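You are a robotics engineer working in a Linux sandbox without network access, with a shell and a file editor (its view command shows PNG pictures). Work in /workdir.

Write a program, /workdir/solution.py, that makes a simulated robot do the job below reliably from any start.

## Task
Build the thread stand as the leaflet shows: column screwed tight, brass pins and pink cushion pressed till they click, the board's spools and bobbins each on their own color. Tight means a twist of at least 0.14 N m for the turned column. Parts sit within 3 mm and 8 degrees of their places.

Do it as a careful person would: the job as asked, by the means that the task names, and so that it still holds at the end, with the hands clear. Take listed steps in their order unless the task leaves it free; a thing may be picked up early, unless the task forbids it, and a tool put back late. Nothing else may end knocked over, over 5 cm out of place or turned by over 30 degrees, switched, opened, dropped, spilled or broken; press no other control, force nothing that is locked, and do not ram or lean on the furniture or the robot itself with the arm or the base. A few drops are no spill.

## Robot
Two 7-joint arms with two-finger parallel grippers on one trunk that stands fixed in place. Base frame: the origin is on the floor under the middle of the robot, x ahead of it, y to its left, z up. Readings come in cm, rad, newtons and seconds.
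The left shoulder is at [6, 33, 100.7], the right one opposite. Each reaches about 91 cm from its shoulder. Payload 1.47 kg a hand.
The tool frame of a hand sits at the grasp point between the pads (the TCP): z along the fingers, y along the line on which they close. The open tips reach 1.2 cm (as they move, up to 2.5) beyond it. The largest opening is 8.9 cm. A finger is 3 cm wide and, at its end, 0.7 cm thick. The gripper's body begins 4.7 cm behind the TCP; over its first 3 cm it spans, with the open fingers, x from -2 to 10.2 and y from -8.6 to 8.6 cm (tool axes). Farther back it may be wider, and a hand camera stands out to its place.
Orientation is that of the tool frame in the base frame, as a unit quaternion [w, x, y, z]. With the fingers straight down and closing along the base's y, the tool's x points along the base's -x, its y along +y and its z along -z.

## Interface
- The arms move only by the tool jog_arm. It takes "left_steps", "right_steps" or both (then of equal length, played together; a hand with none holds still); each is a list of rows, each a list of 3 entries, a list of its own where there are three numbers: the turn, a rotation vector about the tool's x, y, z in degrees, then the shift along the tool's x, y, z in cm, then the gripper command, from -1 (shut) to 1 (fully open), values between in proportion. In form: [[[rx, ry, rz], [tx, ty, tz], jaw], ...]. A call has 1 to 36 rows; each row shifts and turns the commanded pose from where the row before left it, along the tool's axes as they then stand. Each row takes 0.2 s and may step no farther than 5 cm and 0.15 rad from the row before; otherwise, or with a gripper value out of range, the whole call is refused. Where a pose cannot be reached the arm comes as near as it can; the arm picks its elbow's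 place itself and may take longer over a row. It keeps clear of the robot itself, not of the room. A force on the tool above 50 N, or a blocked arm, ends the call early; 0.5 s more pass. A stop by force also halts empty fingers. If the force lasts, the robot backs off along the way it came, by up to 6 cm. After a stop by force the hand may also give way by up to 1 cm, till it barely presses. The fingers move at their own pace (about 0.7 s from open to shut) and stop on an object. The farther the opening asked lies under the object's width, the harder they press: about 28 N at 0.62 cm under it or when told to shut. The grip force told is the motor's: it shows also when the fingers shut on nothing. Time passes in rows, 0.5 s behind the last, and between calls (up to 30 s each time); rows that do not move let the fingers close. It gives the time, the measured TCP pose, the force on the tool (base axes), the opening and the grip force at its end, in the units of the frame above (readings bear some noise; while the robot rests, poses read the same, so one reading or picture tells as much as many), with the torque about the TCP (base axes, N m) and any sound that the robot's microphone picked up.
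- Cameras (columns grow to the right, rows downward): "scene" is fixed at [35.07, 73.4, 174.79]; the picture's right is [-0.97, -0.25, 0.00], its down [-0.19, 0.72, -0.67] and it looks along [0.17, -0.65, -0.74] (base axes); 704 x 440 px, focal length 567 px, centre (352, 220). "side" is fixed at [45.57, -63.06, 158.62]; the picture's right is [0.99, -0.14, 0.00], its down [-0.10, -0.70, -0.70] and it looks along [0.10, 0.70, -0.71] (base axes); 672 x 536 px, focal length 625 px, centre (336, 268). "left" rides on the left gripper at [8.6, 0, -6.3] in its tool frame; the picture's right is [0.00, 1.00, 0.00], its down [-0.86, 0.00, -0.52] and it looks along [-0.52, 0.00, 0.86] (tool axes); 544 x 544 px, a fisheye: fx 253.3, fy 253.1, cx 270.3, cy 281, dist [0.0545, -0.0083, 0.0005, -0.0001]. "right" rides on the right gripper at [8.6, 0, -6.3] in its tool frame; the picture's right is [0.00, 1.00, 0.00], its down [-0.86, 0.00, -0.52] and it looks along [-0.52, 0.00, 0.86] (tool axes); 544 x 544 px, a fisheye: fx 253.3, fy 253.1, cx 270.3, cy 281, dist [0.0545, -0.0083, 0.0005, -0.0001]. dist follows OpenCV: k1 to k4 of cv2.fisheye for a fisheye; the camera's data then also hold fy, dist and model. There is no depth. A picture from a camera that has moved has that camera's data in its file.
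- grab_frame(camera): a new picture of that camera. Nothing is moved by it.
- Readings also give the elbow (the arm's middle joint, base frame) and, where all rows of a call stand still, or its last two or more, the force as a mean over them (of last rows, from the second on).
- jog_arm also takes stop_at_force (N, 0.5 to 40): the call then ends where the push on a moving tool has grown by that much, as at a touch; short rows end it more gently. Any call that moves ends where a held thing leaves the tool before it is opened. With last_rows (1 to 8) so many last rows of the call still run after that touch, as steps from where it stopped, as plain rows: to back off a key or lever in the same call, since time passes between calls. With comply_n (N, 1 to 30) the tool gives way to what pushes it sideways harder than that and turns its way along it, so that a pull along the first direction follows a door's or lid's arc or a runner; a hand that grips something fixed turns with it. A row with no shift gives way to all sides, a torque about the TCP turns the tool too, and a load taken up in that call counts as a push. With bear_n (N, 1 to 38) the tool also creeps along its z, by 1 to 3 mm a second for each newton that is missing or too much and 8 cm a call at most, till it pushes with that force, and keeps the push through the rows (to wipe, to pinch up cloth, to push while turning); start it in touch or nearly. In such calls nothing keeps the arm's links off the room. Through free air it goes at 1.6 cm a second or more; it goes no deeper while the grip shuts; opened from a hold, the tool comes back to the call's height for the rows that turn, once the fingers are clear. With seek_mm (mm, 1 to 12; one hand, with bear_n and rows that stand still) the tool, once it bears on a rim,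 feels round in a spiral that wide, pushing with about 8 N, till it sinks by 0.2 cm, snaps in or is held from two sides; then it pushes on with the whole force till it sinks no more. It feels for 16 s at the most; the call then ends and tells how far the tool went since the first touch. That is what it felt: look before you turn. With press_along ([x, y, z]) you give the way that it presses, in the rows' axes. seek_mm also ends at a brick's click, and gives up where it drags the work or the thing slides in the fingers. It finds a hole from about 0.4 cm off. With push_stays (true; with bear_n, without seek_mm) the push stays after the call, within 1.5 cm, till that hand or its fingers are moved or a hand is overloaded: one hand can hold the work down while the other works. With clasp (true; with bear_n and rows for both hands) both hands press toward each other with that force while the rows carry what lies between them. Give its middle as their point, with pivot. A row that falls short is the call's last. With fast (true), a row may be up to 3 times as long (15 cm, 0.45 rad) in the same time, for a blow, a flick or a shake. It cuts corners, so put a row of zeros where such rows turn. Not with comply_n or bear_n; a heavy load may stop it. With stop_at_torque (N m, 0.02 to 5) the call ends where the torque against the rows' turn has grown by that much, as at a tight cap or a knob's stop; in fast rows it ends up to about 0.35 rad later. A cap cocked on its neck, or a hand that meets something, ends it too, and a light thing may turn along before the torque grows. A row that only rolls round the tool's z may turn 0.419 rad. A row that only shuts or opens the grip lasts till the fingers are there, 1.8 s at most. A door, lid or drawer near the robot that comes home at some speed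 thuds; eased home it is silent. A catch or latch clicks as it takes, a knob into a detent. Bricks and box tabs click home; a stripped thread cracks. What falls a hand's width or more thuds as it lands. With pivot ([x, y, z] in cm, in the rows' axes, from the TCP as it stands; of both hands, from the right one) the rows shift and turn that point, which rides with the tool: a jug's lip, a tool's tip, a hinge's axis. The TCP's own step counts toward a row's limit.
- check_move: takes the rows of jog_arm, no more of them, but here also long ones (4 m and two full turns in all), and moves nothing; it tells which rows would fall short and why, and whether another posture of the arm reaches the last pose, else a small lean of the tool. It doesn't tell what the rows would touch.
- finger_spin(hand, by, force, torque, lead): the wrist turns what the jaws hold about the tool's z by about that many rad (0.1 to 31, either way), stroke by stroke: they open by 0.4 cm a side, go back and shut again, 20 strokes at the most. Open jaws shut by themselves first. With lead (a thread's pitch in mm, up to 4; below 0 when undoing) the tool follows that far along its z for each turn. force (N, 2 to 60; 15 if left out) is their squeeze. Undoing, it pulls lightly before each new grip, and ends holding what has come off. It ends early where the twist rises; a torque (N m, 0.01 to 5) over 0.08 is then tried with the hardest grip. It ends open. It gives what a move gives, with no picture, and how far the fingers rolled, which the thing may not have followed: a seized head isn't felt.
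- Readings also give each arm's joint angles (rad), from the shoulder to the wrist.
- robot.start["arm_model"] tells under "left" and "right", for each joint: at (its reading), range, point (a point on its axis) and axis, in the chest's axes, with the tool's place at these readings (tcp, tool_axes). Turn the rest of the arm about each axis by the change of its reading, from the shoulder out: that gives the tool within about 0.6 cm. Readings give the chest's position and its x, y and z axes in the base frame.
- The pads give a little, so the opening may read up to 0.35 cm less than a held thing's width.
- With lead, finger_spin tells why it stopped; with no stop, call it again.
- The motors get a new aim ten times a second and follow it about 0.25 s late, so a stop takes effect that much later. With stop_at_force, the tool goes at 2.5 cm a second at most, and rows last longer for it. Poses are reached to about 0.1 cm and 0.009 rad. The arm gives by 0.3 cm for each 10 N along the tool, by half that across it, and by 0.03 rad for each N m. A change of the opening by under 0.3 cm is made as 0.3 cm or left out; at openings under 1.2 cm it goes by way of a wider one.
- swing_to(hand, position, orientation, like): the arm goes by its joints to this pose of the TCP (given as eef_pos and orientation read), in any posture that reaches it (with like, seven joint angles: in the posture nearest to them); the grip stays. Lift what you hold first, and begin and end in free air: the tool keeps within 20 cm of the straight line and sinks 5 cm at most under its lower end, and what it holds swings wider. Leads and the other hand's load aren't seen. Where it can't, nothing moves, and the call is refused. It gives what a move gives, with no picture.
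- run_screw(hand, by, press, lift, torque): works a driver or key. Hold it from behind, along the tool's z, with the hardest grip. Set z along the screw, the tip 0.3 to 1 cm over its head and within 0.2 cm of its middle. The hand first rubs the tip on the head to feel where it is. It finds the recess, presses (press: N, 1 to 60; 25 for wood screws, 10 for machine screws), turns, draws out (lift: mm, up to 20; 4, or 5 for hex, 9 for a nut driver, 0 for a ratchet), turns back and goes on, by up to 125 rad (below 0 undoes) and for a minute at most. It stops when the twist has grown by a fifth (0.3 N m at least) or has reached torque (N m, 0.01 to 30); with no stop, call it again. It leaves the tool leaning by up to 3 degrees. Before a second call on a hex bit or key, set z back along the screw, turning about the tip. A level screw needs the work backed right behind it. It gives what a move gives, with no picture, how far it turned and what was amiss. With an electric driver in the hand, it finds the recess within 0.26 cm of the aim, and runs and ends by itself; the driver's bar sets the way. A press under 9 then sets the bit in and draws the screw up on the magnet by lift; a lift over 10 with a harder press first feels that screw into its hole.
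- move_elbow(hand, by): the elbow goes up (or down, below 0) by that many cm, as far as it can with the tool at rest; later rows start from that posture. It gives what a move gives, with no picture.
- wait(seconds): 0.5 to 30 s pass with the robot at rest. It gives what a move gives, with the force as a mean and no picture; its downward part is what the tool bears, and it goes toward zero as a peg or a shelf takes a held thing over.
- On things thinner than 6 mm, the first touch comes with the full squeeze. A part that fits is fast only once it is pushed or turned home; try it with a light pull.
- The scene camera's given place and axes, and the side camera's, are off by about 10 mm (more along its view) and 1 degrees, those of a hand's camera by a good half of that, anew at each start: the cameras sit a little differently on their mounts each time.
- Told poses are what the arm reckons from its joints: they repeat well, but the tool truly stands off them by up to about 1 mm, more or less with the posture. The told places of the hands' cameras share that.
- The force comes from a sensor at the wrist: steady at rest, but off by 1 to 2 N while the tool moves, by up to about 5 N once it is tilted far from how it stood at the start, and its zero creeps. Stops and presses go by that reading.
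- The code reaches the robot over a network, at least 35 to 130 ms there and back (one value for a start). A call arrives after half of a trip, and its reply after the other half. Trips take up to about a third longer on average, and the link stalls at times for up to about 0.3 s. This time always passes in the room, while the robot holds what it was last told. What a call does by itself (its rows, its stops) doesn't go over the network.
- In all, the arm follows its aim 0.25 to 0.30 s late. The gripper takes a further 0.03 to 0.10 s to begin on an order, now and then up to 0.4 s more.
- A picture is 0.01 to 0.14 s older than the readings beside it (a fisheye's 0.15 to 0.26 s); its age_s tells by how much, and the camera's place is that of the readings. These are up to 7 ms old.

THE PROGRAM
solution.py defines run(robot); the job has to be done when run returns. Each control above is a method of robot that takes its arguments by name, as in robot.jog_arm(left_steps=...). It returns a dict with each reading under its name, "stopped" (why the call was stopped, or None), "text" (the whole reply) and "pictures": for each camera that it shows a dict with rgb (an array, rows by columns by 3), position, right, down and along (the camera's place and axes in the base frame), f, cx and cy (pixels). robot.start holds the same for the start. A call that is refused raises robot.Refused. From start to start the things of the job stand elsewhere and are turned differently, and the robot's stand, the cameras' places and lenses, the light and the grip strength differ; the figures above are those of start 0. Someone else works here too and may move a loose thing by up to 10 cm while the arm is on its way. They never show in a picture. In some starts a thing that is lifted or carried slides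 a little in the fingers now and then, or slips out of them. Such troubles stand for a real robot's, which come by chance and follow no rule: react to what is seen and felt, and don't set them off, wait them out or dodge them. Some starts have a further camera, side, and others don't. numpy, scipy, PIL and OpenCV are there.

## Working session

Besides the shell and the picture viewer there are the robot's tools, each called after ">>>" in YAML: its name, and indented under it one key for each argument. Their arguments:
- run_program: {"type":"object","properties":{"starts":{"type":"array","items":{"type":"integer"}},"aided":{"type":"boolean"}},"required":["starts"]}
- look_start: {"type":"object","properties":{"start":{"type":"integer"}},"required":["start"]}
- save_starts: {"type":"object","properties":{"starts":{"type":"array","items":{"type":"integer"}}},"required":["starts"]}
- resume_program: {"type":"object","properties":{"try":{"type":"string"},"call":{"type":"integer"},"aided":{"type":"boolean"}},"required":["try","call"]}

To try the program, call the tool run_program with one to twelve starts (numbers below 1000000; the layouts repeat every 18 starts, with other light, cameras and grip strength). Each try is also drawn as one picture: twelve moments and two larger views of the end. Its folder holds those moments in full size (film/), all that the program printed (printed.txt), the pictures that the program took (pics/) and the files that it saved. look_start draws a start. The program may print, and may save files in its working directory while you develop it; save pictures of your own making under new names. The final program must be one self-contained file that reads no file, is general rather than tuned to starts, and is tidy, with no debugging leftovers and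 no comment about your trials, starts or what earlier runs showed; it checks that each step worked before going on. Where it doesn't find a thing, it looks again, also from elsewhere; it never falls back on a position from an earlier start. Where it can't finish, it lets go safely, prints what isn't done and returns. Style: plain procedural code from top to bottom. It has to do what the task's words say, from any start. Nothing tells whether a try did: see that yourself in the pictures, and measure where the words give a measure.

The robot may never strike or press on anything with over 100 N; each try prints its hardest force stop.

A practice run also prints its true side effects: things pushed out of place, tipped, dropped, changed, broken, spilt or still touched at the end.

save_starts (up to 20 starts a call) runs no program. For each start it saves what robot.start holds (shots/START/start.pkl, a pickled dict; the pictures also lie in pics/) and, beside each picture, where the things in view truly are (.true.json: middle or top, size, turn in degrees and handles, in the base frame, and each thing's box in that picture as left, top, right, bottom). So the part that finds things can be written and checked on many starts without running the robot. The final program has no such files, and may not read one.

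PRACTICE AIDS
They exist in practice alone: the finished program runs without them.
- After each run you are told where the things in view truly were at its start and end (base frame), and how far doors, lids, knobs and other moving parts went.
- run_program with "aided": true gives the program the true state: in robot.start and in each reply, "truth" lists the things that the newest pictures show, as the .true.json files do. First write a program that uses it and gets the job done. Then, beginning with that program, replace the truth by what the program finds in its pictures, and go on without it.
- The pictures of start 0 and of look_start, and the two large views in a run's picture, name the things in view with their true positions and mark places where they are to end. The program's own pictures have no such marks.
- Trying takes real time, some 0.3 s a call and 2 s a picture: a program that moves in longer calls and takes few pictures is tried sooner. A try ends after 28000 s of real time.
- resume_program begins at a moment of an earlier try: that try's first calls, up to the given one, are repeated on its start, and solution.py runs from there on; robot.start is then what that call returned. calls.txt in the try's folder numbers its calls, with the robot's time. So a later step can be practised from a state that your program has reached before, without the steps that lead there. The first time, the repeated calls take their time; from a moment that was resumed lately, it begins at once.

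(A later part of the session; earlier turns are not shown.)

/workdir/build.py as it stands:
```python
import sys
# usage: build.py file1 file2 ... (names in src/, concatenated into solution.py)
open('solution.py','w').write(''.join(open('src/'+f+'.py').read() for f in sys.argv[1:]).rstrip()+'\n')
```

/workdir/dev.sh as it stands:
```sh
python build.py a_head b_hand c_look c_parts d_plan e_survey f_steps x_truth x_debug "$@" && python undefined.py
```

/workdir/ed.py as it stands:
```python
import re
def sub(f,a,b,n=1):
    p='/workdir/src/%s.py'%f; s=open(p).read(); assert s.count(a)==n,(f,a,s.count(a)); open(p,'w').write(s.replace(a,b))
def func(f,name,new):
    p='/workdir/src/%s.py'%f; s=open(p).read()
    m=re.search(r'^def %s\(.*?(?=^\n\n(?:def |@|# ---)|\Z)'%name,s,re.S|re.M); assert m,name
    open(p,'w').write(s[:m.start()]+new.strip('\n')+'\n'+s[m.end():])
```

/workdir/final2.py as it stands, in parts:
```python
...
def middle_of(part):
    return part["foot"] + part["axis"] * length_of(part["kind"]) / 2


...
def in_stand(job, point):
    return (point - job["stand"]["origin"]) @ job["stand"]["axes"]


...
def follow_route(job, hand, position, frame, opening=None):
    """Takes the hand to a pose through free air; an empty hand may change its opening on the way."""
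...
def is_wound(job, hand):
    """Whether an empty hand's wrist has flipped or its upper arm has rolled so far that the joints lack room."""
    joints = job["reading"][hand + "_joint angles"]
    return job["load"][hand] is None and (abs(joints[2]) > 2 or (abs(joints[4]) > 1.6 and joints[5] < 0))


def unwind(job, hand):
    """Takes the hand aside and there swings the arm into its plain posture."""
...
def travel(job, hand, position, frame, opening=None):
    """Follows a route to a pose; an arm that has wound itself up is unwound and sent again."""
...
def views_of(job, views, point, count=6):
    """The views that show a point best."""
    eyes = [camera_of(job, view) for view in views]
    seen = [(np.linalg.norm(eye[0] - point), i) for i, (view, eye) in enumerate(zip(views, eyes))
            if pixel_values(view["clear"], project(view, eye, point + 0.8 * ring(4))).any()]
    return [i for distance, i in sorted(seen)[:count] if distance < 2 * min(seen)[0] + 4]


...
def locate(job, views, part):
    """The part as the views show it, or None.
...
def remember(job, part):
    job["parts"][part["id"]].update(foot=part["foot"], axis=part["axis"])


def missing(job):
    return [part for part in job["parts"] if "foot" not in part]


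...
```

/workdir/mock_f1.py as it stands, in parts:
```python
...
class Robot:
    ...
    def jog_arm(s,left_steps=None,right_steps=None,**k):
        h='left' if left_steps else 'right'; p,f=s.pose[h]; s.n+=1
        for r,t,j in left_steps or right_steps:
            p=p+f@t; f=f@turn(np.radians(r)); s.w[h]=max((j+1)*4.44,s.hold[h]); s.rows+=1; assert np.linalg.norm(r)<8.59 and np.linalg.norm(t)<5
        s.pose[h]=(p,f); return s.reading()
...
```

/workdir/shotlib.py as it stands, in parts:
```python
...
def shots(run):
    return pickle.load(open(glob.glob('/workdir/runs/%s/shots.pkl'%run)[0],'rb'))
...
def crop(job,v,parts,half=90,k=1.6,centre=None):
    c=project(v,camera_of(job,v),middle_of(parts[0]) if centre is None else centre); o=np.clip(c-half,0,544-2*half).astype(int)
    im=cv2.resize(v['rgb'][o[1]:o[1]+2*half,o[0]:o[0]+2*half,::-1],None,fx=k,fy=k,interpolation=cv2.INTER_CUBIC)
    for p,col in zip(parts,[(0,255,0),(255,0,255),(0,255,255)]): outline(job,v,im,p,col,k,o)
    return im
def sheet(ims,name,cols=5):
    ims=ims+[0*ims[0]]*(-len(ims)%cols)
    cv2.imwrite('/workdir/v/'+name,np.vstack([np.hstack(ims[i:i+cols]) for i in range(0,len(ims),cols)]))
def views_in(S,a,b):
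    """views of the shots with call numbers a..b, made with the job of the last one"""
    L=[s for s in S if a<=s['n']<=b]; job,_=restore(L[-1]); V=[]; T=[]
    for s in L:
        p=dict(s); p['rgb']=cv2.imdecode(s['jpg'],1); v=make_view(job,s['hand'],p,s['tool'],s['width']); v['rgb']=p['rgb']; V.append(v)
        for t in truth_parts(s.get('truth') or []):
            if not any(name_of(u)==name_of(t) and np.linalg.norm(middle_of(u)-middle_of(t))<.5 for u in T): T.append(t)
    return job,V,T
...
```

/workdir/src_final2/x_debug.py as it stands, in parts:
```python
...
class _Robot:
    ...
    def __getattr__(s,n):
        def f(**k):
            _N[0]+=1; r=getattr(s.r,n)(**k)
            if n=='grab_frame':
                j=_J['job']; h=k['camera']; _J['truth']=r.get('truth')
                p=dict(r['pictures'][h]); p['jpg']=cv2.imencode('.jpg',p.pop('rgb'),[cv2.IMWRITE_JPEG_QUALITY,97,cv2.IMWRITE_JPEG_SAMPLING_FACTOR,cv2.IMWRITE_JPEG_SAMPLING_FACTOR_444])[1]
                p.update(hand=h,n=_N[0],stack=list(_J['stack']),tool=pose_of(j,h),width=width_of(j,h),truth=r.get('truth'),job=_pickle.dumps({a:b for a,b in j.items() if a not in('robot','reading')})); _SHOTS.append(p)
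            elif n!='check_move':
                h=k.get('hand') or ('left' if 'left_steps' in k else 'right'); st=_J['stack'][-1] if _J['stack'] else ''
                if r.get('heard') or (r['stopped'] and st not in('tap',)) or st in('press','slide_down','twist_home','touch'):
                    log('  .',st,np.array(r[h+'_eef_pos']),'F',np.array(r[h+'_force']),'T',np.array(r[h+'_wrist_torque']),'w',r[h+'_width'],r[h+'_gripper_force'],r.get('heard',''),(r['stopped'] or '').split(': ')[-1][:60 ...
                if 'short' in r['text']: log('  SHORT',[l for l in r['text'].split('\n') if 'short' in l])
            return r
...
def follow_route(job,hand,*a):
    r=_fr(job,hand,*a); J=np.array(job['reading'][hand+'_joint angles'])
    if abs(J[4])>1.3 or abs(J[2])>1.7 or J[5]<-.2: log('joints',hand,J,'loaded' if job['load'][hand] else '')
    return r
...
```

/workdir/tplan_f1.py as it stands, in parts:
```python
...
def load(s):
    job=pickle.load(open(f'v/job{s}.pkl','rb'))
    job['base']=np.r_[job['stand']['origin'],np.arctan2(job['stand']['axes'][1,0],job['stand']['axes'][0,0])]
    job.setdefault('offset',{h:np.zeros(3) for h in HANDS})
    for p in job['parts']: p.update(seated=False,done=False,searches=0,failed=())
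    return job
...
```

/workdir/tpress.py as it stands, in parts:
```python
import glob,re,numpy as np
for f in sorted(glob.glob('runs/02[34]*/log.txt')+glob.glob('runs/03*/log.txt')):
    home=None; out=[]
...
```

>>> resume_program:
  try: "035_start118"
  call: 280

```text
start 118: the program ran to its end; ended at 507 s after 6 calls; force stops 0; side effects: thread pin is still touched; picture: runs/036_start118/film.png
truly, at the start (base frame, cm): green wooden spool middle [71.6, 44.6, 87.5], turned 9.0 degrees; green plastic bobbin middle [70.9, 27.4, 87.5], turned 53.0 degrees; red wooden spool middle [76.1, 34.1, 88.9], turned -113.0 degrees; red plastic bobbin middle [54.3, 29.3, 87.5], turned -5.0 degrees; blue wooden spool middle [70.9, 33.6, 88.9], turned 106.0 degrees; blue plastic bobbin middle [52.8, 38.4, 86.9], turned -82.0 degrees; yellow wooden spool middle [65.5, 25.3, 88.9], turned -12.0 degrees; yellow plastic bobbin middle [60.5, 33.5, 87.5], turned -55.0 degrees; cushion collar middle [66.1, -15.4, 87.7], turned -48.0 degrees; turned column middle [71.9, 20.9, 88.3], turned 5.0 degrees; brass pin middle [58.2, -3.5, 90.7], turned -90.0 degrees; brass pin middle [58.2, -8.3, 90.7], turned -90.0 degrees; brass pin middle [58.2, -13.1, 90.7], turned -90.0 degrees; brass pin middle [58.2, -17.9, 90.7], turned -90.0 degrees; pink cushion top middle [66.0, -23.5, 88.9], turned -173.0 degrees; thread stand base middle [64.0, 9.0, 88.5], turned -90.0 degrees
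truly, at the end (base frame, cm): green wooden spool middle [71.6, 44.6, 87.5], turned 9.0 degrees; green plastic bobbin middle [70.9, 27.4, 87.5], turned 53.0 degrees; red wooden spool middle [76.1, 34.1, 88.9], turned -113.0 degrees; red plastic bobbin middle [54.3, 29.3, 87.5], turned -5.0 degrees; blue wooden spool middle [70.9, 33.6, 88.9], turned 106.0 degrees; blue plastic bobbin middle [52.8, 38.4, 86.9], turned -82.0 degrees; yellow wooden spool middle [65.5, 25.3, 88.9], turned -12.0 degrees; yellow plastic bobbin middle [60.5, 33.5, 87.5], turned -55.0 degrees; cushion collar middle [66.1, -15.4, 87.7], turned -48.0 degrees; turned column middle [64.0, 9.0, 94.0], turned -31.0 degrees; brass pin middle [58.2, -3.4, 91.5], turned -90.0 degrees; brass pin middle [58.2, -8.3, 90.7], turned -90.0 degrees; brass pin middle [58.2, -13.1, 90.7], turned -90.0 degrees; brass pin middle [58.2, -17.9, 90.7], turned -90.0 degrees; pink cushion top middle [66.0, -23.5, 88.9], turned -173.0 degrees; thread stand base middle [64.0, 9.0, 88.5], turned -91.0 degrees
left [58.18 -3.49 94.91] [ 3.06 -1.14 -1.63  1.17 -1.15  1.69 -0.21] [33.09, 29.99, 112.6]
right [ 35.83 -47.88 112.06] [-0.24 -0.48 -0.15  2.05 -0.07  1.57  0.09] [-2.79, -31.61, 129.08]
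[[ 0.26 -0.97  0.  ]
 [-0.97 -0.26 -0.  ]
 [ 0.    0.   -1.  ]]
(0, 0, 0.1) 0 every row is in reach
(0, 0, 2) 0 every row is in reach
(3, 3, 2) 0 every row is in reach
(10, 16, 5) 0 every row is in reach
(0, 0, 1) 20 left hand would fall short: row 2 (row 2: joint 1 at its end (1 is at the shoulder); short by 0.2 cm and 0.052 rad; another posture of the arm reaches the last pose)
(0, 0, 1) -20 every row is in reach
```

```bash
cd /workdir && cat > solution.py <<'EOF'
import numpy as np
from scipy.spatial.transform import Rotation
np.set_printoptions(precision=2,suppress=True)
def run(robot):
    r=robot.start; print(r['stopped'],'|',r['text'][:420])
    def show(r): print(np.array(r['left_eef_pos']),np.array(r['left_joint angles']),r['left_elbow'],r['stopped'],r['text'].split('\n')[0][:150])
    w,x,y,z=r['left_orientation']; F=Rotation.from_quat([x,y,z,w]).as_matrix()
    show(robot.jog_arm(left_steps=[[[0,0,0],[0,0,-.8],-1]]*5))
    show(robot.move_elbow(hand='left',by=8))
    show(robot.move_elbow(hand='left',by=30))
EOF
python - <<'EOF'
import pickle,glob,numpy as np
np.set_printoptions(precision=2,suppress=True)
s=pickle.load(open(sorted(glob.glob('shots/*/start.pkl'))[0],'rb'))
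for h in ('left','right'): print(np.array(s['arm_model'][h]['range']).tolist())
print(np.array(s['arm_model']['left']['axis']),np.array(s['arm_model']['left']['point']))
EOF
grep -h " joints " runs/02[3-9]*/log.txt runs/03*/log.txt | sed -E 's/.*joints //' | awk 'NR%25==0' | head -30; grep -c "> unwind" runs/02[3-9]*/log.txt | tr '\n' ' ' | sed 's#runs/##g; s#/log.txt##g'; sed -n 1,94p src/b_hand.py
```

```text
[[-3.05433, 3.05433], [-2.02458, 2.05949], [-3.05433, 3.05433], [-0.05236, 3.15905], [-3.05433, 3.05433], [-1.65806, 3.10669], [-3.05433, 3.05433]]
[[-3.05433, 3.05433], [-2.02458, 2.05949], [-3.05433, 3.05433], [-0.05236, 3.15905], [-3.05433, 3.05433], [-1.65806, 3.10669], [-3.05433, 3.05433]]
[[ 0.    0.   -1.  ]
 [-0.64  0.77  0.  ]
 [ 0.19  0.16 -0.97]
 [-0.65  0.76 -0.  ]
 [-0.76 -0.65  0.05]
 [-0.65  0.76  0.  ]
 [ 0.   -0.    1.  ]] [[ 6.   33.    0.  ]
 [ 6.   33.    0.  ]
 [ 0.46 28.4  28.4 ]
 [ 4.33 31.71 29.69]
 [30.58 54.19 35.89]
 [30.58 54.19 35.89]
 [36.36 59.13 26.19]]
left [-1.73  0.38  2.04  2.46 -1.27  0.2   0.98] 
left [-1.18 -0.52  1.93  1.94 -0.79  0.67 -1.41] loaded
right [-2.47  0.61  2.2   2.66 -1.03  0.31  0.57] 
left [-2.53 -0.71  2.46  1.    0.94  1.67  1.39] loaded
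right [-1.49 -0.64  1.76  1.73  0.81  0.98  1.31] 
left [ 1.8  -1.06 -1.42  2.08 -1.51  1.02  0.9 ] 
right [-1.49 -0.65  1.75  1.73  0.83  0.98  1.31] 
right [-1.93 -0.88  2.31  1.25  0.91  0.79 -0.53] 
right [-0.3   0.06  0.91  2.13 -1.91  0.21  1.98] loaded
left [ 2.05  0.92 -2.92  2.48  0.7   1.23 -0.56] 
right [-2.6   1.42  2.33  2.45 -0.5   1.19  0.49] 
right [-2.32 -0.64  2.51  1.4   0.51  0.86 -2.07] 
right [ 1.94 -0.54 -1.45  2.32 -1.48  0.38  1.09] 
right [ 2.58 -1.23 -1.2   1.91 -1.38  1.75  1.41] 
left [-1.58 -0.71  1.88  1.56  0.84  1.02  1.33] 
right [ 2.44 -1.69 -1.11  2.06 -1.87  1.68  0.81] 
right [ 1.78 -1.44 -1.1   2.57 -1.76  1.49  1.25] 
right [ 1.99 -1.38 -1.51  2.12 -1.36  0.8  -0.01] 
023_start0:4 023_start1:2 023_start2:0 023_start3:2 023_start4:1 023_start5:0 024_start11:3 024_start12:0 024_start13:0 024_start15:2 024_start16:3 024_start17:1 024_start6:3 024_start7:2 024_start8:3 024_start9:0 028_start114:1 029_start1:5 029_start2:5 029_start3:8 029_start7:1 
# ---------------------------------------------------------------- the hand and what it may touch

def tip_reach(width):
    """How far the finger tips stand beyond the TCP at this opening."""
    return np.sqrt(5.5 ** 2 - (width / 2 - 0.9) ** 2) - 3.0


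def finger_balls(width):
    """Balls (x, y, z, radius) in the tool frame that fill both fingers."""
    pad, tip = width / 2, tip_reach(width)
    balls = [(x, pad + y, tip, 0) for x in (-1.5, 0, 1.5) for y in (0, 0.7)]
    balls += [(x, pad + 0.35, tip - z, 0.35) for x in (-1.15, -0.55, 0, 0.55, 1.15) for z in (0.5, 1.2)]
    balls += [(x, pad + 0.48, tip - z, 0.48) for x in (-1.05, 0, 1.05) for z in (2.0, 2.7, 3.4)]
    balls += [(x, pad + 0.7, tip - 4.3, 0.7) for x in (-0.9, 0, 0.9)]
    return np.array([(x, side * y, z, r) for x, y, z, r in balls for side in (-1, 1)])


def body_balls(width):
    """Balls that fill the links, the gripper's body, its camera and the wrist."""
    pad, tip = width / 2, tip_reach(width)
    bend = np.arcsin((pad - 0.9) / 5.5) + 0.42
    knuckle = np.array([3.5 + 5 * np.sin(bend), -9.1 + 5 * np.cos(bend)])
    joint, root = np.array([pad + 2.6, tip - 6.1]), np.array([pad + 1.1, tip - 4.6])
    links = [(0, *knuckle, 0.9), (0, *(knuckle + joint) / 2, 0.9), (0, *(knuckle + (3.5, -9.1)) / 2, 0.9)]
    links += [(x, *at, 0.9) for x in (-0.7, 0.7) for at in (joint, root, (joint + root) / 2, (root + (2, -7.6)) / 2)]
    balls = [(x, side * y, z, r) for x, y, z, r in links for side in (-1, 1)]
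    balls += [(x, y, -5.6, 1.0) for x in (-1.5, -0.5, 0.5, 1.5) for y in np.linspace(-4.2, 4.2, 8)]
    balls += [(0, -2.6, -8, 3.0), (0, 0, -8, 3.0), (0, 2.6, -8, 3.0), (0, -1.7, -11, 3.5), (0, 1.7, -11, 3.5)]
    balls += [(0, 0, -14, 4.4), (0, 0, -17, 5.4), (0, 0, -21, 5), (0, 0, -25, 5)]
    balls += [(-4.4, y, z, 1.5) for y in (-0.8, 0.8) for z in (-8.6, -10.9)]
    balls += [(9.2, 0, -7.9, 2.2), (7.2, 0, -9.9, 0.8), (5.9, 0, -10.9, 0.8), (4.6, 0, -11.9, 0.8)]
    return np.array(balls)


def hand_balls(width):
    return np.concatenate([finger_balls(width), body_balls(width)])


def part_balls(part):
    """Points on the rims of a part, as balls without size."""
    outward = ring(10) @ frame_along(part["axis"]).T
    points = [part["foot"] + height * part["axis"] + radius * outward
              for radius, low, high in KINDS[part["kind"]]["hull"]
              for height in np.linspace(low, high, 2 + int((high - low) / 1.5))]
    return np.pad(np.concatenate(points), ((0, 0), (0, 1)))


def ball_clearance(job, positions, frames, balls, parts):
    """For each tool pose, the least room between these balls and the scene."""
    least = []
    for i in range(0, len(positions), 500):
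        points = positions[i:i + 500, None] + balls[:, :3] @ frames[i:i + 500].transpose(0, 2, 1)
        least.append((scene_distance(job, points, parts) - balls[:, 3]).min(axis=1))
    return np.concatenate(least) if least else np.zeros(0)


def hand_clearance(job, positions, frames, width, load=None):
    """For each tool pose, the least room round the hand and its load."""
    parts = other_parts(job, load)
    room = ball_clearance(job, positions, frames, hand_balls(width), parts)
    for sag in (0, SAG / 2) if load else ():
        room = np.minimum(room, ball_clearance(job, positions - sag * UP, frames, part_balls(load), parts))
    return room


def wrist_clearance(job, positions, frames):
    """The room under the last joint, which may hang 7.6 cm below the axis of a leaning tool."""
    along = frames[:, :, 2]
    joint = positions - 24.7 * along - 7.6 * (UP - along * along[:, 2:])
    return scene_distance(job, joint, other_parts(job)) - 6.0


def reach_margin(job, hand, positions, frames):
    """How much farther the arm could stretch at these tool poses."""
    along = frames[..., 2]
    wrist = positions - 24.7 * along - job["shoulder"][hand]
    axial = np.sum(wrist * along, axis=-1)
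    radial = np.sqrt(np.maximum(np.sum(wrist ** 2, axis=-1) - axial ** 2, 0))
    return 64.6 - np.hypot(axial, radial - 7.6)


def bearing(job, hand, positions):
    offset = positions - job["shoulder"][hand]
    return np.arctan2(offset[..., 1], offset[..., 0])


def coordinates(job, hand, positions, frames):
    """Tool poses as (x, y, z, lean about x, lean about y, roll); roll counts from the arm's bearing."""
    along = frames[..., 2]
    lean = unit(np.cross(-UP, along)) * np.arccos(np.clip(-along[..., 2:], -1, 1))
    side = np.einsum("...ji,...j->...i", turn(lean), frames[..., 0])
    roll = np.arctan2(side[..., 1], side[..., 0]) - bearing(job, hand, positions)
    return np.concatenate([positions, lean[..., :2], ((roll + np.pi) % (2 * np.pi) - np.pi)[..., None]], axis=-1)
```

>>> resume_program:
  try: "035_start118"
  call: 280

```text
start 118: the program ran to its end; ended at 510 s after 3 calls; force stops 0; side effects: thread pin is still touched; picture: runs/037_start118/film.png
truly, at the start (base frame, cm): green wooden spool middle [71.6, 44.6, 87.5], turned 9.0 degrees; green plastic bobbin middle [70.9, 27.4, 87.5], turned 53.0 degrees; red wooden spool middle [76.1, 34.1, 88.9], turned -113.0 degrees; red plastic bobbin middle [54.3, 29.3, 87.5], turned -5.0 degrees; blue wooden spool middle [70.9, 33.6, 88.9], turned 106.0 degrees; blue plastic bobbin middle [52.8, 38.4, 86.9], turned -82.0 degrees; yellow wooden spool middle [65.5, 25.3, 88.9], turned -12.0 degrees; yellow plastic bobbin middle [60.5, 33.5, 87.5], turned -55.0 degrees; cushion collar middle [66.1, -15.4, 87.7], turned -48.0 degrees; turned column middle [71.9, 20.9, 88.3], turned 5.0 degrees; brass pin middle [58.2, -3.5, 90.7], turned -90.0 degrees; brass pin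 middle [58.2, -8.3, 90.7], turned -90.0 degrees; brass pin middle [58.2, -13.1, 90.7], turned -90.0 degrees; brass pin middle [58.2, -17.9, 90.7], turned -90.0 degrees; pink cushion top middle [66.0, -23.5, 88.9], turned -173.0 degrees; thread stand base middle [64.0, 9.0, 88.5], turned -90.0 degrees
truly, at the end (base frame, cm): green wooden spool middle [71.6, 44.6, 87.5], turned 9.0 degrees; green plastic bobbin middle [70.9, 27.4, 87.5], turned 53.0 degrees; red wooden spool middle [76.1, 34.1, 88.9], turned -113.0 degrees; red plastic bobbin middle [54.3, 29.3, 87.5], turned -5.0 degrees; blue wooden spool middle [70.9, 33.6, 88.9], turned 106.0 degrees; blue plastic bobbin middle [52.8, 38.4, 86.9], turned -82.0 degrees; yellow wooden spool middle [65.5, 25.3, 88.9], turned -12.0 degrees; yellow plastic bobbin middle [60.5, 33.5, 87.5], turned -55.0 degrees; cushion collar middle [66.1, -15.4, 87.7], turned -48.0 degrees; turned column middle [64.0, 9.0, 94.0], turned -31.0 degrees; brass pin middle [58.2, -3.3, 92.0], turned -90.0 degrees; brass pin middle [58.2, -8.3, 90.7], turned -90.0 degrees; brass pin middle [58.2, -13.1, 90.7], turned -90.0 degrees; brass pin middle [58.2, -17.9, 90.7], turned -90.0 degrees; pink cushion top middle [66.0, -23.5, 88.9], turned -173.0 degrees; thread stand base middle [64.0, 9.0, 88.5], turned -91.0 degrees
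None | time: 506.9
left_eef_pos: [58.18, -3.49, 94.91]
left_orientation: [0.0, 0.794, -0.608, 0.0]
left_force: [0.4, -1.4, 0.5]
left_wrist_torque: [-0.07, 0.09, 0.0]
left_width: 0.47
left_gripper_force: 26.2
left_joint angles: [3.056, -1.143, -1.627, 1.171, -1.154, 1.686, -0.209]
left_elbow: [33.09, 29.99, 112.6]
left hand out of reach, approached as far as the arm can: row 2 (row 2: joint 1 at its end (1 is at the shoulder
[58.29 -3.38 95.44] [ 3.06 -1.14 -1.63  1.16 -1.15  1.7  -0.22] [33.02, 29.9, 112.81] None time: 507.7
[58.29 -3.37 95.44] [ 3.06 -1.14 -1.63  1.16 -1.15  1.7  -0.22] [33.0, 29.89, 112.7] None time: 508.6
[58.29 -3.37 95.44] [ 3.06 -1.14 -1.63  1.16 -1.15  1.7  -0.22] [33.0, 29.89, 112.7] None time: 509.6
```

```bash
cd /workdir && cp final2.py solution.py && export OMP_NUM_THREADS=1 && cat > e14.py <<'EOF'
from ed import *
func("b_hand", "is_wound", '''def is_wound(job, hand, limit):
    """Whether an empty hand's wrist has flipped or its shoulder has turned so far that the joints lack room."""
    joints = job["reading"][hand + "_joint angles"]
    flipped = abs(joints[4]) > 1.6 and joints[5] < 0
    return job["load"][hand] is None and (max(abs(joints[0]), abs(joints[2])) > limit or flipped)
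''')
func("b_hand", "travel", '''def travel(job, hand, position, frame, opening=None):
    """Follows a route to a pose; an arm that has wound itself up is unwound and sent again."""
    if is_wound(job, hand, 2.0):
        unwind(job, hand)
    arrived = follow_route(job, hand, position, frame, opening)
    if is_wound(job, hand, 2.0 if arrived else 1.3):
        unwind(job, hand)
        arrived = follow_route(job, hand, position, frame, opening)
    return arrived
''')
EOF
python e14.py; cat > tfalse2.py <<'EOF'
# false pins in mid-job searches once every true part is known: tfalse2.py OUT.png RUN..
from shotlib import *
ims=[]
for run in sys.argv[2:]:
    S=shots(run); blocks=[]; prev=False
    for s in S:
        cur='search' in s['stack'] and 'look_closer' not in s['stack']
        if cur and (not prev or len(blocks[-1])>=30): blocks.append([])
        if cur: blocks[-1].append(s)
        prev=cur
    out=[]
    for b in blocks[:3]:
        job,V,T=views_in(b[:18],0,99999)
        for part in missing(job):
            f=locate(job,V,part)
            if f: remember(job,f)
        extra=dict(kind='pin',id=len(job['parts']),was=np.zeros(3),seated=False,done=False); job['parts'].append(extra)
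        f=locate(job,V[:5],extra)
        out.append('-' if f is None else 'FALSE%s%s m%.2f c%.2f'%(in_stand(job,middle_of(f)).round(1),f['axis'].round(1),f['match'],f['cover']))
        if f: ims+=[crop(job,V[i],[f],60,2) for i in views_of(job,V[:5],middle_of(f),2)]
    print(run,*out,flush=True)
if ims: sheet(ims,sys.argv[1],6)
EOF
(timeout 570 python tfalse2.py fa.png 033_start9 033_start1 033_start4 033_start6 031_start1 030_start0 030_start13 030_start4 029_start1 029_start2 > o1.txt 2>&1 & timeout 570 python tfalse2.py fb.png 031_start4 031_start6 031_start9 031_start14 031_start17 030_start5 030_start8 030_start9 029_start3 029_start7 > o2.txt 2>&1; wait); cat o1.txt o2.txt
```

```text
033_start9 - - -
033_start1 - - -
033_start4 - - -
033_start6 - - FALSE[3.2 1.7 0.2][ 0.1 -1.   0. ] m0.51 c0.57
031_start1 - - FALSE[  3.2 -14.2  -1.8][-0.8 -0.5  0. ] m0.57 c0.72
030_start0 - - -
030_start13 - - -
030_start4 - - -
029_start1 - - -
029_start2 - - -
031_start4 - - FALSE[ 7.  -0.5 -0.8][-0.  1.  0.] m0.66 c0.30
031_start6 - - -
031_start9 - - -
031_start14 - - -
031_start17 - - -
030_start5 - - -
030_start8 - - -
030_start9 - - -
029_start3 - - -
029_start7 - - -
```

```bash
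cd /workdir && python - <<'EOF'
from ed import *
sub("x_debug","    if abs(J[4])>1.3 or abs(J[2])>1.7 or J[5]<-.2:","    if abs(J[4])>1.3 or abs(J[2])>1.7 or abs(J[0])>1.7 or J[5]<-.2:")
sub("x_debug","            elif n!='check_move':","            elif n=='check_move':\n                if 'short' in r['text']: log('REFUSED',r['text'].split('(',1)[-1][:70])\n            else:")
EOF
bash dev.sh
```

```text
(no output)
```

>>> run_program:
  starts: [118,19,20,21,22,24,25,27,29,30]
  aided: true

```text
start 118: the program ran to its end; ended at 1206 s after 626 calls; force stops 0; side effects: none; picture: runs/038_start118/film.png
truly, at the start (base frame, cm): green wooden spool middle [71.6, 44.6, 87.5], turned 9.0 degrees; green plastic bobbin middle [70.9, 27.4, 87.5], turned 53.0 degrees; red wooden spool middle [76.1, 34.1, 88.9], turned -113.0 degrees; red plastic bobbin middle [54.3, 29.3, 87.5], turned -5.0 degrees; blue wooden spool middle [70.9, 33.6, 88.9], turned 106.0 degrees; blue plastic bobbin middle [52.8, 38.4, 86.9], turned -82.0 degrees; yellow wooden spool middle [65.5, 25.3, 88.9], turned -12.0 degrees; yellow plastic bobbin middle [60.5, 33.5, 87.5], turned -55.0 degrees; cushion collar middle [66.1, -15.4, 87.7], turned -48.0 degrees; turned column middle [71.9, 20.9, 88.3], turned 5.0 degrees; brass pin middle [58.2, -3.5, 90.7], turned -90.0 degrees; brass pin middle [58.2, -8.3, 90.7], turned -90.0 degrees; brass pin middle [58.2, -13.1, 90.7], turned -90.0 degrees; brass pin middle [58.2, -17.9, 90.7], turned -90.0 degrees; pink cushion top middle [66.0, -23.5, 88.9], turned -173.0 degrees; thread stand base middle [64.0, 9.0, 88.5], turned -90.0 degrees
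truly, at the end (base frame, cm): green wooden spool middle [68.0, 4.8, 90.9], turned -81.0 degrees; green plastic bobbin middle [68.0, 4.8, 93.5], turned 30.0 degrees; red wooden spool middle [60.1, 13.2, 90.9], turned -133.0 degrees; red plastic bobbin middle [60.0, 13.2, 93.5], turned -21.0 degrees; blue wooden spool middle [68.2, 13.0, 90.9], turned 115.0 degrees; blue plastic bobbin middle [68.2, 13.0, 93.5], turned 51.0 degrees; yellow wooden spool middle [59.8, 4.9, 90.9], turned 4.0 degrees; yellow plastic bobbin middle [59.8, 5.1, 93.5], turned -86.0 degrees; cushion collar middle [64.0, 9.0, 98.2], turned -26.0 degrees; turned column middle [64.0, 9.0, 94.0], turned -30.0 degrees; brass pin middle [68.2, 13.0, 91.5], turned -60.0 degrees; brass pin middle [59.8, 5.0, 91.5], turned -82.0 degrees; brass pin middle [60.0, 13.2, 91.5], turned -68.0 degrees; brass pin middle [68.0, 4.9, 91.5], turned -90.0 degrees; pink cushion top middle [64.0, 9.0, 100.0], turned -150.0 degrees
The column is screwed in with 0.21 N m.
The thread stand is built.

start 19: the program ran to its end; ended at 1264 s after 642 calls; force stops 0; side effects: none; picture: runs/038_start19/film.png
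truly, at the start (base frame, cm): green wooden spool middle [78.7, 24.9, 87.5], turned 87.0 degrees; green plastic bobbin middle [70.5, 9.3, 87.5], turned -159.0 degrees; red wooden spool middle [54.6, 22.4, 88.9], turned 151.0 degrees; red plastic bobbin middle [69.1, 13.8, 87.5], turned -52.0 degrees; blue wooden spool middle [54.9, 12.3, 88.9], turned -158.0 degrees; blue plastic bobbin middle [65.4, 3.1, 87.5], turned 18.0 degrees; yellow wooden spool middle [54.4, 3.4, 88.9], turned 3.0 degrees; yellow plastic bobbin middle [74.6, 19.7, 87.5], turned -94.0 degrees; cushion collar middle [64.5, -30.5, 87.7], turned -50.0 degrees; turned column middle [67.2, -22.2, 88.3], turned -111.0 degrees; brass pin middle [58.2, -18.5, 90.7], turned -90.0 degrees; brass pin middle [58.2, -23.3, 90.7], turned -90.0 degrees; brass pin middle [58.2, -28.1, 90.7], turned -90.0 degrees; brass pin middle [58.2, -32.9, 90.7], turned -90.0 degrees; pink cushion top middle [78.4, -34.2, 88.5], turned 22.0 degrees; thread stand base middle [64.0, -6.0, 88.5], turned -90.0 degrees
truly, at the end (base frame, cm): green wooden spool middle [68.0, -10.1, 90.9], turned -150.0 degrees; green plastic bobbin middle [68.1, -10.2, 93.5], turned 180.0 degrees; red wooden spool middle [60.1, -1.9, 90.9], turned 136.0 degrees; red plastic bobbin middle [60.0, -1.8, 93.5], turned -67.0 degrees; blue wooden spool middle [68.2, -2.0, 90.9], turned 163.0 degrees; blue plastic bobbin middle [68.2, -1.9, 93.5], turned -3.0 degrees; yellow wooden spool middle [59.9, -10.0, 90.9], turned -13.0 degrees; yellow plastic bobbin middle [59.8, -10.0, 93.5], turned -116.0 degrees; cushion collar middle [63.9, -6.0, 98.2], turned 9.0 degrees; turned column middle [64.0, -6.0, 94.0], turned -142.0 degrees; brass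 pin middle [68.0, -10.2, 91.5], turned -37.0 degrees; brass pin middle [60.0, -1.8, 91.5], turned -105.0 degrees; brass pin middle [59.8, -10.0, 91.5], turned -75.0 degrees; brass pin middle [68.2, -1.9, 91.5], turned -52.0 degrees; pink cushion top middle [64.0, -6.0, 100.0], turned 83.0 degrees
The column has slipped out of the fingers.
The column is screwed in with 0.22 N m.
The thread stand is built.

start 20: the program ran to its end; ended at 980 s after 517 calls; force stops 0; side effects: none; picture: runs/038_start20/film.png
truly, at the start (base frame, cm): green wooden spool middle [56.8, 16.4, 88.9], turned 38.0 degrees; green plastic bobbin middle [65.6, -7.6, 87.5], turned -1.0 degrees; red wooden spool middle [54.9, 35.8, 88.9], turned -139.0 degrees; red plastic bobbin middle [53.6, -8.4, 87.1], turned 5.0 degrees; blue wooden spool middle [61.5, 30.5, 88.9], turned 160.0 degrees; blue plastic bobbin middle [74.9, 32.0, 87.5], turned -103.0 degrees; yellow wooden spool middle [54.3, 29.7, 88.9], turned 132.0 degrees; yellow plastic bobbin middle [63.9, 19.1, 87.5], turned -32.0 degrees; cushion collar middle [65.6, -15.6, 87.7], turned -180.0 degrees; turned column middle [61.8, -28.1, 88.3], turned -99.0 degrees; brass pin middle [58.2, -8.5, 90.7], turned -90.0 degrees; brass pin middle [58.2, -13.3, 90.7], turned -90.0 degrees; brass pin middle [58.2, -18.1, 90.7], turned -90.0 degrees; brass pin middle [58.2, -22.9, 90.7], turned -90.0 degrees; pink cushion top middle [70.8, -27.1, 88.9], turned 65.0 degrees
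truly, at the end (base frame, cm): green wooden spool middle [67.9, -0.1, 90.9], turned 68.0 degrees; green plastic bobbin middle [67.9, -0.2, 93.5], turned 5.0 degrees; red wooden spool middle [60.1, 8.1, 90.9], turned -169.0 degrees; red plastic bobbin middle [59.9, 8.2, 93.5], turned 15.0 degrees; blue wooden spool middle [68.2, 7.9, 90.9], turned 70.0 degrees; blue plastic bobbin middle [68.2, 8.0, 93.5], turned -111.0 degrees; yellow wooden spool middle [59.8, 0.1, 90.9], turned 147.0 degrees; yellow plastic bobbin middle [59.9, 0.0, 93.5], turned -43.0 degrees; cushion collar middle [63.9, 4.0, 98.2], turned -165.0 degrees; turned column middle [64.0, 4.0, 94.0], turned -149.0 degrees; brass pin middle [60.0, 8.2, 91.5], turned -75.0 degrees; brass pin middle [68.0, -0.2, 91.5], turned -83.0 degrees; brass pin middle [68.2, 8.0, 91.5], turned -112.0 degrees; brass pin middle [59.8, 0.0, 91.5], turned -67.0 degrees; pink cushion top middle [64.0, 4.0, 100.0], turned 95.0 degrees
The column is screwed in with 0.21 N m.
The thread stand is built.

start 21: the program ran to its end; ended at 1067 s after 574 calls; force stops 0; side effects: none; picture: runs/038_start21/film.png
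truly, at the start (base frame, cm): green wooden spool middle [63.2, 35.6, 87.5], turned -174.0 degrees; green plastic bobbin middle [53.5, 2.3, 87.1], turned 8.0 degrees; red wooden spool middle [55.4, 27.8, 88.9], turned -10.0 degrees; red plastic bobbin middle [62.1, -10.9, 87.5], turned -95.0 degrees; blue wooden spool middle [63.5, 11.0, 88.9], turned -108.0 degrees; blue plastic bobbin middle [63.0, 18.2, 87.5], turned 111.0 degrees; yellow wooden spool middle [79.4, 27.6, 87.5], turned -101.0 degrees; yellow plastic bobbin middle [54.4, 21.4, 87.5], turned 111.0 degrees; cushion collar middle [77.9, -29.9, 87.4], turned -79.0 degrees; turned column middle [67.4, 16.3, 88.3], turned -92.0 degrees; brass pin middle [58.2, -13.5, 90.7], turned -90.0 degrees; brass pin middle [58.2, -18.3, 90.7], turned -90.0 degrees; brass pin middle [58.2, -23.1, 90.7], turned -90.0 degrees; brass pin middle [58.2, -27.9, 90.7], turned -90.0 degrees; pink cushion top middle [69.3, -20.5, 88.9], turned 177.0 degrees; thread stand base middle [64.0, -1.0, 88.5], turned -90.0 degrees
truly, at the end (base frame, cm): green wooden spool middle [68.1, -5.1, 90.9], turned -105.0 degrees; green plastic bobbin middle [68.1, -5.2, 93.5], turned -86.0 degrees; red wooden spool middle [60.0, 3.1, 90.9], turned -32.0 degrees; red plastic bobbin middle [60.0, 3.1, 93.5], turned -77.0 degrees; blue wooden spool middle [68.2, 3.1, 90.9], turned -152.0 degrees; blue plastic bobbin middle [68.2, 3.1, 93.5], turned 111.0 degrees; yellow wooden spool middle [59.8, -5.0, 90.9], turned 69.0 degrees; yellow plastic bobbin middle [59.9, -5.1, 93.5], turned 96.0 degrees; cushion collar middle [64.0, -1.0, 98.2], turned -27.0 degrees; turned column middle [64.0, -1.0, 94.0], turned -15.0 degrees; brass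 pin middle [60.0, 3.2, 91.5], turned -105.0 degrees; brass pin middle [68.2, 3.0, 91.5], turned -68.0 degrees; brass pin middle [68.0, -5.2, 91.5], turned -37.0 degrees; brass pin middle [59.8, -5.1, 91.5], turned -67.0 degrees; pink cushion top middle [64.0, -1.0, 100.0], turned -168.0 degrees
The column is screwed in with 0.21 N m.
The thread stand is built.

start 22: the program ran to its end; ended at 1075 s after 560 calls; force stops 0; side effects: none; picture: runs/038_start22/film.png
truly, at the start (base frame, cm): green wooden spool middle [66.6, 24.0, 88.9], turned -97.0 degrees; green plastic bobbin middle [57.0, 9.0, 87.5], turned -5.0 degrees; red wooden spool middle [69.5, 17.4, 88.9], turned -14.0 degrees; red plastic bobbin middle [53.1, 30.4, 86.6], turned -6.0 degrees; blue wooden spool middle [79.8, 26.5, 87.5], turned -89.0 degrees; blue plastic bobbin middle [54.7, 24.4, 87.5], turned 123.0 degrees; yellow wooden spool middle [71.1, 12.0, 88.9], turned 148.0 degrees; yellow plastic bobbin middle [53.2, -6.4, 86.6], turned 66.0 degrees; cushion collar middle [66.1, -33.4, 87.7], turned 172.0 degrees; turned column middle [61.3, -21.6, 88.3], turned -9.0 degrees; brass pin middle [58.2, -13.5, 90.7], turned -90.0 degrees; brass pin middle [58.2, -18.3, 90.7], turned -90.0 degrees; brass pin middle [58.2, -23.1, 90.7], turned -90.0 degrees; brass pin middle [58.2, -27.9, 90.7], turned -90.0 degrees; pink cushion top middle [78.4, -29.5, 88.5], turned -102.0 degrees; thread stand base middle [64.0, -1.0, 88.5], turned -90.0 degrees
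truly, at the end (base frame, cm): green wooden spool middle [68.0, -5.2, 90.9], turned -52.0 degrees; green plastic bobbin middle [68.1, -5.2, 93.5], turned -62.0 degrees; red wooden spool middle [60.1, 3.1, 90.9], turned -29.0 degrees; red plastic bobbin middle [60.0, 3.2, 93.5], turned -28.0 degrees; blue wooden spool middle [68.2, 3.1, 90.9], turned 12.0 degrees; blue plastic bobbin middle [68.2, 3.1, 93.5], turned 74.0 degrees; yellow wooden spool middle [59.8, -5.0, 90.9], turned 177.0 degrees; yellow plastic bobbin middle [59.8, -5.0, 93.5], turned 14.0 degrees; cushion collar middle [64.0, -0.9, 98.2], turned 158.0 degrees; turned column middle [64.0, -1.0, 94.0], turned -137.0 degrees; brass pin middle [60.0, 3.2, 91.5], turned -104.0 degrees; brass pin middle [68.2, 3.1, 91.5], turned -75.0 degrees; brass pin middle [68.1, -5.1, 91.5], turned -37.0 degrees; brass pin middle [59.9, -5.0, 91.5], turned -67.0 degrees; pink cushion top middle [64.0, -1.0, 100.0], turned -48.0 degrees
The column is screwed in with 0.22 N m.
The thread stand is built.

start 24: the program ran to its end; ended at 1032 s after 551 calls; force stops 0; side effects: none; picture: runs/038_start24/film.png
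truly, at the start (base frame, cm): green wooden spool middle [69.8, 5.1, 88.9], turned -18.0 degrees; green plastic bobbin middle [63.2, 10.9, 87.5], turned -36.0 degrees; red wooden spool middle [70.7, 22.7, 88.9], turned 171.0 degrees; red plastic bobbin middle [52.5, -6.5, 86.6], turned -77.0 degrees; blue wooden spool middle [57.0, 10.0, 88.9], turned -22.0 degrees; blue plastic bobbin middle [52.8, 24.9, 86.6], turned 100.0 degrees; yellow wooden spool middle [63.0, 4.9, 88.9], turned 103.0 degrees; yellow plastic bobbin middle [55.0, 5.1, 87.5], turned -34.0 degrees; cushion collar middle [67.5, -35.0, 87.7], turned 61.0 degrees; turned column middle [62.1, -26.4, 88.3], turned -13.0 degrees; brass pin middle [58.2, -18.5, 90.7], turned -90.0 degrees; brass pin middle [58.2, -23.3, 90.7], turned -90.0 degrees; brass pin middle [58.2, -28.1, 90.7], turned -90.0 degrees; brass pin middle [58.2, -32.9, 90.7], turned -90.0 degrees; pink cushion top middle [75.9, -38.6, 88.9], turned 48.0 degrees; thread stand base middle [64.0, -6.0, 88.5], turned -90.0 degrees
truly, at the end (base frame, cm): green wooden spool middle [68.0, -10.1, 90.9], turned 12.0 degrees; green plastic bobbin middle [67.9, -10.1, 93.5], turned -65.0 degrees; red wooden spool middle [59.9, -1.8, 90.9], turned 98.0 degrees; red plastic bobbin middle [60.0, -1.7, 93.5], turned 29.0 degrees; blue wooden spool middle [68.2, -2.0, 90.9], turned -60.0 degrees; blue plastic bobbin middle [68.1, -1.9, 93.5], turned -153.0 degrees; yellow wooden spool middle [59.8, -9.9, 90.9], turned 89.0 degrees; yellow plastic bobbin middle [59.8, -9.9, 93.5], turned -48.0 degrees; cushion collar middle [64.1, -6.0, 98.2], turned 90.0 degrees; turned column middle [64.0, -6.0, 94.0], turned 164.0 degrees; brass pin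 middle [68.2, -1.9, 91.5], turned -75.0 degrees; brass pin middle [60.0, -1.8, 91.5], turned -105.0 degrees; brass pin middle [59.8, -10.0, 91.5], turned -76.0 degrees; brass pin middle [68.0, -10.2, 91.5], turned -90.0 degrees; pink cushion top middle [64.0, -6.0, 100.0], turned 78.0 degrees
The column has slipped out of the fingers.
The column is screwed in with 0.21 N m.
The red spool has slipped out of the fingers.
The thread stand is built.

start 25: the program ran to its end; ended at 967 s after 520 calls; force stops 0; side effects: none; picture: runs/038_start25/film.png
truly, at the start (base frame, cm): green wooden spool middle [60.9, 21.1, 88.9], turned 76.0 degrees; green plastic bobbin middle [51.3, 20.4, 87.5], turned -31.0 degrees; red wooden spool middle [55.0, 36.7, 88.9], turned -2.0 degrees; red plastic bobbin middle [49.3, 12.8, 87.5], turned 140.0 degrees; blue wooden spool middle [72.9, 37.5, 88.0], turned 97.0 degrees; blue plastic bobbin middle [59.5, 29.3, 87.5], turned -163.0 degrees; yellow wooden spool middle [46.5, 30.2, 87.5], turned -93.0 degrees; yellow plastic bobbin middle [64.4, 15.4, 87.5], turned 102.0 degrees; cushion collar middle [60.6, -17.4, 87.7], turned -162.0 degrees; turned column middle [46.9, -1.8, 87.7], turned 104.0 degrees; brass pin middle [53.2, -8.5, 90.7], turned -90.0 degrees; brass pin middle [53.2, -13.3, 90.7], turned -90.0 degrees; brass pin middle [53.2, -18.1, 90.7], turned -90.0 degrees; brass pin middle [53.2, -22.9, 90.7], turned -90.0 degrees; pink cushion top middle [52.0, -30.1, 88.6], turned 102.0 degrees; thread stand base middle [59.0, 4.0, 88.5], turned -90.0 degrees
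truly, at the end (base frame, cm): green wooden spool middle [63.1, -0.2, 90.9], turned 76.0 degrees; green plastic bobbin middle [63.1, -0.2, 93.5], turned -46.0 degrees; red wooden spool middle [54.9, 8.2, 90.9], turned -31.0 degrees; red plastic bobbin middle [55.0, 8.1, 93.5], turned 139.0 degrees; blue wooden spool middle [63.3, 8.0, 90.9], turned 96.0 degrees; blue plastic bobbin middle [63.2, 8.0, 93.5], turned 174.0 degrees; yellow wooden spool middle [54.7, -0.1, 90.9], turned 78.0 degrees; yellow plastic bobbin middle [54.8, 0.0, 93.5], turned 80.0 degrees; cushion collar middle [59.0, 4.0, 98.2], turned -139.0 degrees; turned column middle [59.0, 4.0, 94.0], turned 43.0 degrees; brass pin middle [63.2, 8.0, 91.5], turned -44.0 degrees; brass pin middle [63.0, -0.2, 91.5], turned -90.0 degrees; brass pin middle [55.0, 8.2, 91.5], turned -105.0 degrees; brass pin middle [54.8, 0.0, 91.5], turned -67.0 degrees; pink cushion top middle [59.0, 4.0, 100.0], turned 138.0 degrees
The column is screwed in with 0.22 N m.
The thread stand is built.

start 27: the program ran to its end; ended at 967 s after 506 calls; force stops 0; side effects: none; picture: runs/038_start27/film.png
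truly, at the start (base frame, cm): green wooden spool middle [78.0, 35.2, 88.4], turned -132.0 degrees; green plastic bobbin middle [53.4, 12.5, 87.1], turned -44.0 degrees; red wooden spool middle [55.6, 29.7, 88.9], turned 151.0 degrees; red plastic bobbin middle [60.5, 22.7, 87.5], turned 70.0 degrees; blue wooden spool middle [63.5, 14.9, 88.9], turned -117.0 degrees; blue plastic bobbin middle [56.0, 19.2, 87.5], turned -118.0 degrees; yellow wooden spool middle [61.4, 33.2, 88.9], turned -126.0 degrees; yellow plastic bobbin middle [78.2, 30.2, 86.6], turned -107.0 degrees; cushion collar middle [64.4, -8.5, 87.7], turned -165.0 degrees; turned column middle [75.1, -24.4, 88.3], turned -13.0 degrees; brass pin middle [58.2, -8.5, 90.7], turned -90.0 degrees; brass pin middle [58.2, -13.3, 90.7], turned -90.0 degrees; brass pin middle [58.2, -18.1, 90.7], turned -90.0 degrees; brass pin middle [58.2, -22.9, 90.7], turned -90.0 degrees; pink cushion top middle [67.0, -16.4, 88.9], turned 108.0 degrees; thread stand base middle [64.0, 4.0, 88.5], turned -90.0 degrees
truly, at the end (base frame, cm): green wooden spool middle [68.1, 0.0, 90.9], turned -85.0 degrees; green plastic bobbin middle [68.1, -0.1, 93.5], turned 77.0 degrees; red wooden spool middle [60.1, 8.1, 90.9], turned 129.0 degrees; red plastic bobbin middle [60.0, 8.2, 93.5], turned 54.0 degrees; blue wooden spool middle [68.1, 8.0, 90.9], turned -140.0 degrees; blue plastic bobbin middle [68.1, 8.0, 93.5], turned -126.0 degrees; yellow wooden spool middle [59.9, -0.1, 90.9], turned -119.0 degrees; yellow plastic bobbin middle [59.9, -0.1, 93.5], turned -131.0 degrees; cushion collar middle [64.0, 4.1, 98.2], turned -158.0 degrees; turned column middle [64.0, 4.0, 94.0], turned 71.0 degrees; brass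 pin middle [60.0, 8.2, 91.5], turned -75.0 degrees; brass pin middle [68.1, -0.1, 91.5], turned -90.0 degrees; brass pin middle [68.2, 8.1, 91.5], turned -112.0 degrees; brass pin middle [59.9, 0.0, 91.5], turned -67.0 degrees; pink cushion top middle [64.0, 4.0, 100.0], turned 131.0 degrees
The column is screwed in with 0.22 N m.
The thread stand is built.

start 29: the program ran to its end; ended at 914 s after 481 calls; force stops 0; side effects: none; picture: runs/038_start29/film.png
truly, at the start (base frame, cm): green wooden spool middle [54.8, 40.9, 88.9], turned 70.0 degrees; green plastic bobbin middle [53.1, 35.9, 86.6], turned 18.0 degrees; red wooden spool middle [64.5, 32.6, 88.9], turned -54.0 degrees; red plastic bobbin middle [63.4, 41.2, 87.5], turned 76.0 degrees; blue wooden spool middle [55.0, 25.0, 88.9], turned -46.0 degrees; blue plastic bobbin middle [69.8, 26.5, 87.5], turned -57.0 degrees; yellow wooden spool middle [78.0, 37.5, 88.4], turned -87.0 degrees; yellow plastic bobbin middle [66.9, 21.2, 87.5], turned 5.0 degrees; cushion collar middle [65.7, -16.0, 87.7], turned -139.0 degrees; turned column middle [52.5, -1.9, 87.8], turned -44.0 degrees; brass pin middle [58.2, -3.5, 90.7], turned -90.0 degrees; brass pin middle [58.2, -8.3, 90.7], turned -90.0 degrees; brass pin middle [58.2, -13.1, 90.7], turned -90.0 degrees; brass pin middle [58.2, -17.9, 90.7], turned -90.0 degrees; pink cushion top middle [52.5, -22.5, 88.5], turned 7.0 degrees
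truly, at the end (base frame, cm): green wooden spool middle [68.1, 4.9, 90.9], turned 175.0 degrees; green plastic bobbin middle [68.0, 5.0, 93.5], turned 119.0 degrees; red wooden spool middle [60.1, 13.2, 90.9], turned -76.0 degrees; red plastic bobbin middle [60.0, 13.2, 93.5], turned 61.0 degrees; blue wooden spool middle [68.3, 13.1, 90.9], turned -17.0 degrees; blue plastic bobbin middle [68.2, 13.0, 93.5], turned -71.0 degrees; yellow wooden spool middle [59.9, 5.0, 90.9], turned -120.0 degrees; yellow plastic bobbin middle [59.8, 5.1, 93.5], turned -17.0 degrees; cushion collar middle [64.0, 9.1, 98.2], turned -117.0 degrees; turned column middle [64.0, 9.0, 94.0], turned 64.0 degrees; brass pin middle [68.2, 13.1, 91.5], turned -68.0 degrees; brass pin middle [59.8, 5.0, 91.5], turned -82.0 degrees; brass pin middle [60.0, 13.2, 91.5], turned -67.0 degrees; brass pin middle [68.0, 4.9, 91.5], turned -83.0 degrees; pink cushion top middle [64.0, 9.0, 100.0], turned 36.0 degrees
The column is screwed in with 0.23 N m.
The thread stand is built.

start 30: the program ran to its end; ended at 1019 s after 552 calls; force stops 0; side effects: none; picture: runs/038_start30/film.png
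truly, at the start (base frame, cm): green wooden spool middle [65.8, 33.9, 88.4], turned 104.0 degrees; green plastic bobbin middle [50.2, 20.0, 87.5], turned -70.0 degrees; red wooden spool middle [70.0, 26.2, 88.9], turned -41.0 degrees; red plastic bobbin middle [61.8, 8.4, 87.5], turned -48.0 degrees; blue wooden spool middle [49.2, 35.5, 87.5], turned 168.0 degrees; blue plastic bobbin middle [62.2, 20.7, 87.5], turned -48.0 degrees; yellow wooden spool middle [61.4, 14.2, 88.9], turned -81.0 degrees; yellow plastic bobbin middle [66.6, 15.0, 87.5], turned -89.0 degrees; cushion collar middle [48.1, -25.6, 87.4], turned -100.0 degrees; turned column middle [56.4, -29.3, 88.3], turned -7.0 degrees; brass pin middle [53.2, -13.5, 90.7], turned -90.0 degrees; brass pin middle [53.2, -18.3, 90.7], turned -90.0 degrees; brass pin middle [53.2, -23.1, 90.7], turned -90.0 degrees; brass pin middle [53.2, -27.9, 90.7], turned -90.0 degrees; pink cushion top middle [65.6, -26.6, 88.9], turned -66.0 degrees; thread stand base middle [59.0, -1.0, 88.5], turned -90.0 degrees
truly, at the end (base frame, cm): green wooden spool middle [63.0, -5.1, 90.9], turned 37.0 degrees; green plastic bobbin middle [63.1, -5.1, 93.5], turned -84.0 degrees; red wooden spool middle [55.1, 3.1, 90.9], turned -59.0 degrees; red plastic bobbin middle [54.9, 3.1, 93.5], turned -96.0 degrees; blue wooden spool middle [63.2, 3.2, 90.9], turned 86.0 degrees; blue plastic bobbin middle [63.2, 3.0, 93.5], turned -39.0 degrees; yellow wooden spool middle [54.9, -5.0, 90.9], turned -52.0 degrees; yellow plastic bobbin middle [54.8, -5.1, 93.5], turned -127.0 degrees; cushion collar middle [59.0, -0.9, 98.2], turned -77.0 degrees; turned column middle [59.0, -1.0, 94.0], turned 90.0 degrees; brass pin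 middle [63.1, 3.1, 91.5], turned -45.0 degrees; brass pin middle [63.0, -5.1, 91.5], turned -105.0 degrees; brass pin middle [55.0, 3.2, 91.5], turned -104.0 degrees; brass pin middle [54.8, -5.0, 91.5], turned -67.0 degrees; pink cushion top middle [59.0, -1.0, 100.0], turned -36.0 degrees
The column is screwed in with 0.21 N m.
The blue spool has slipped out of the fingers.
The thread stand is built.
```

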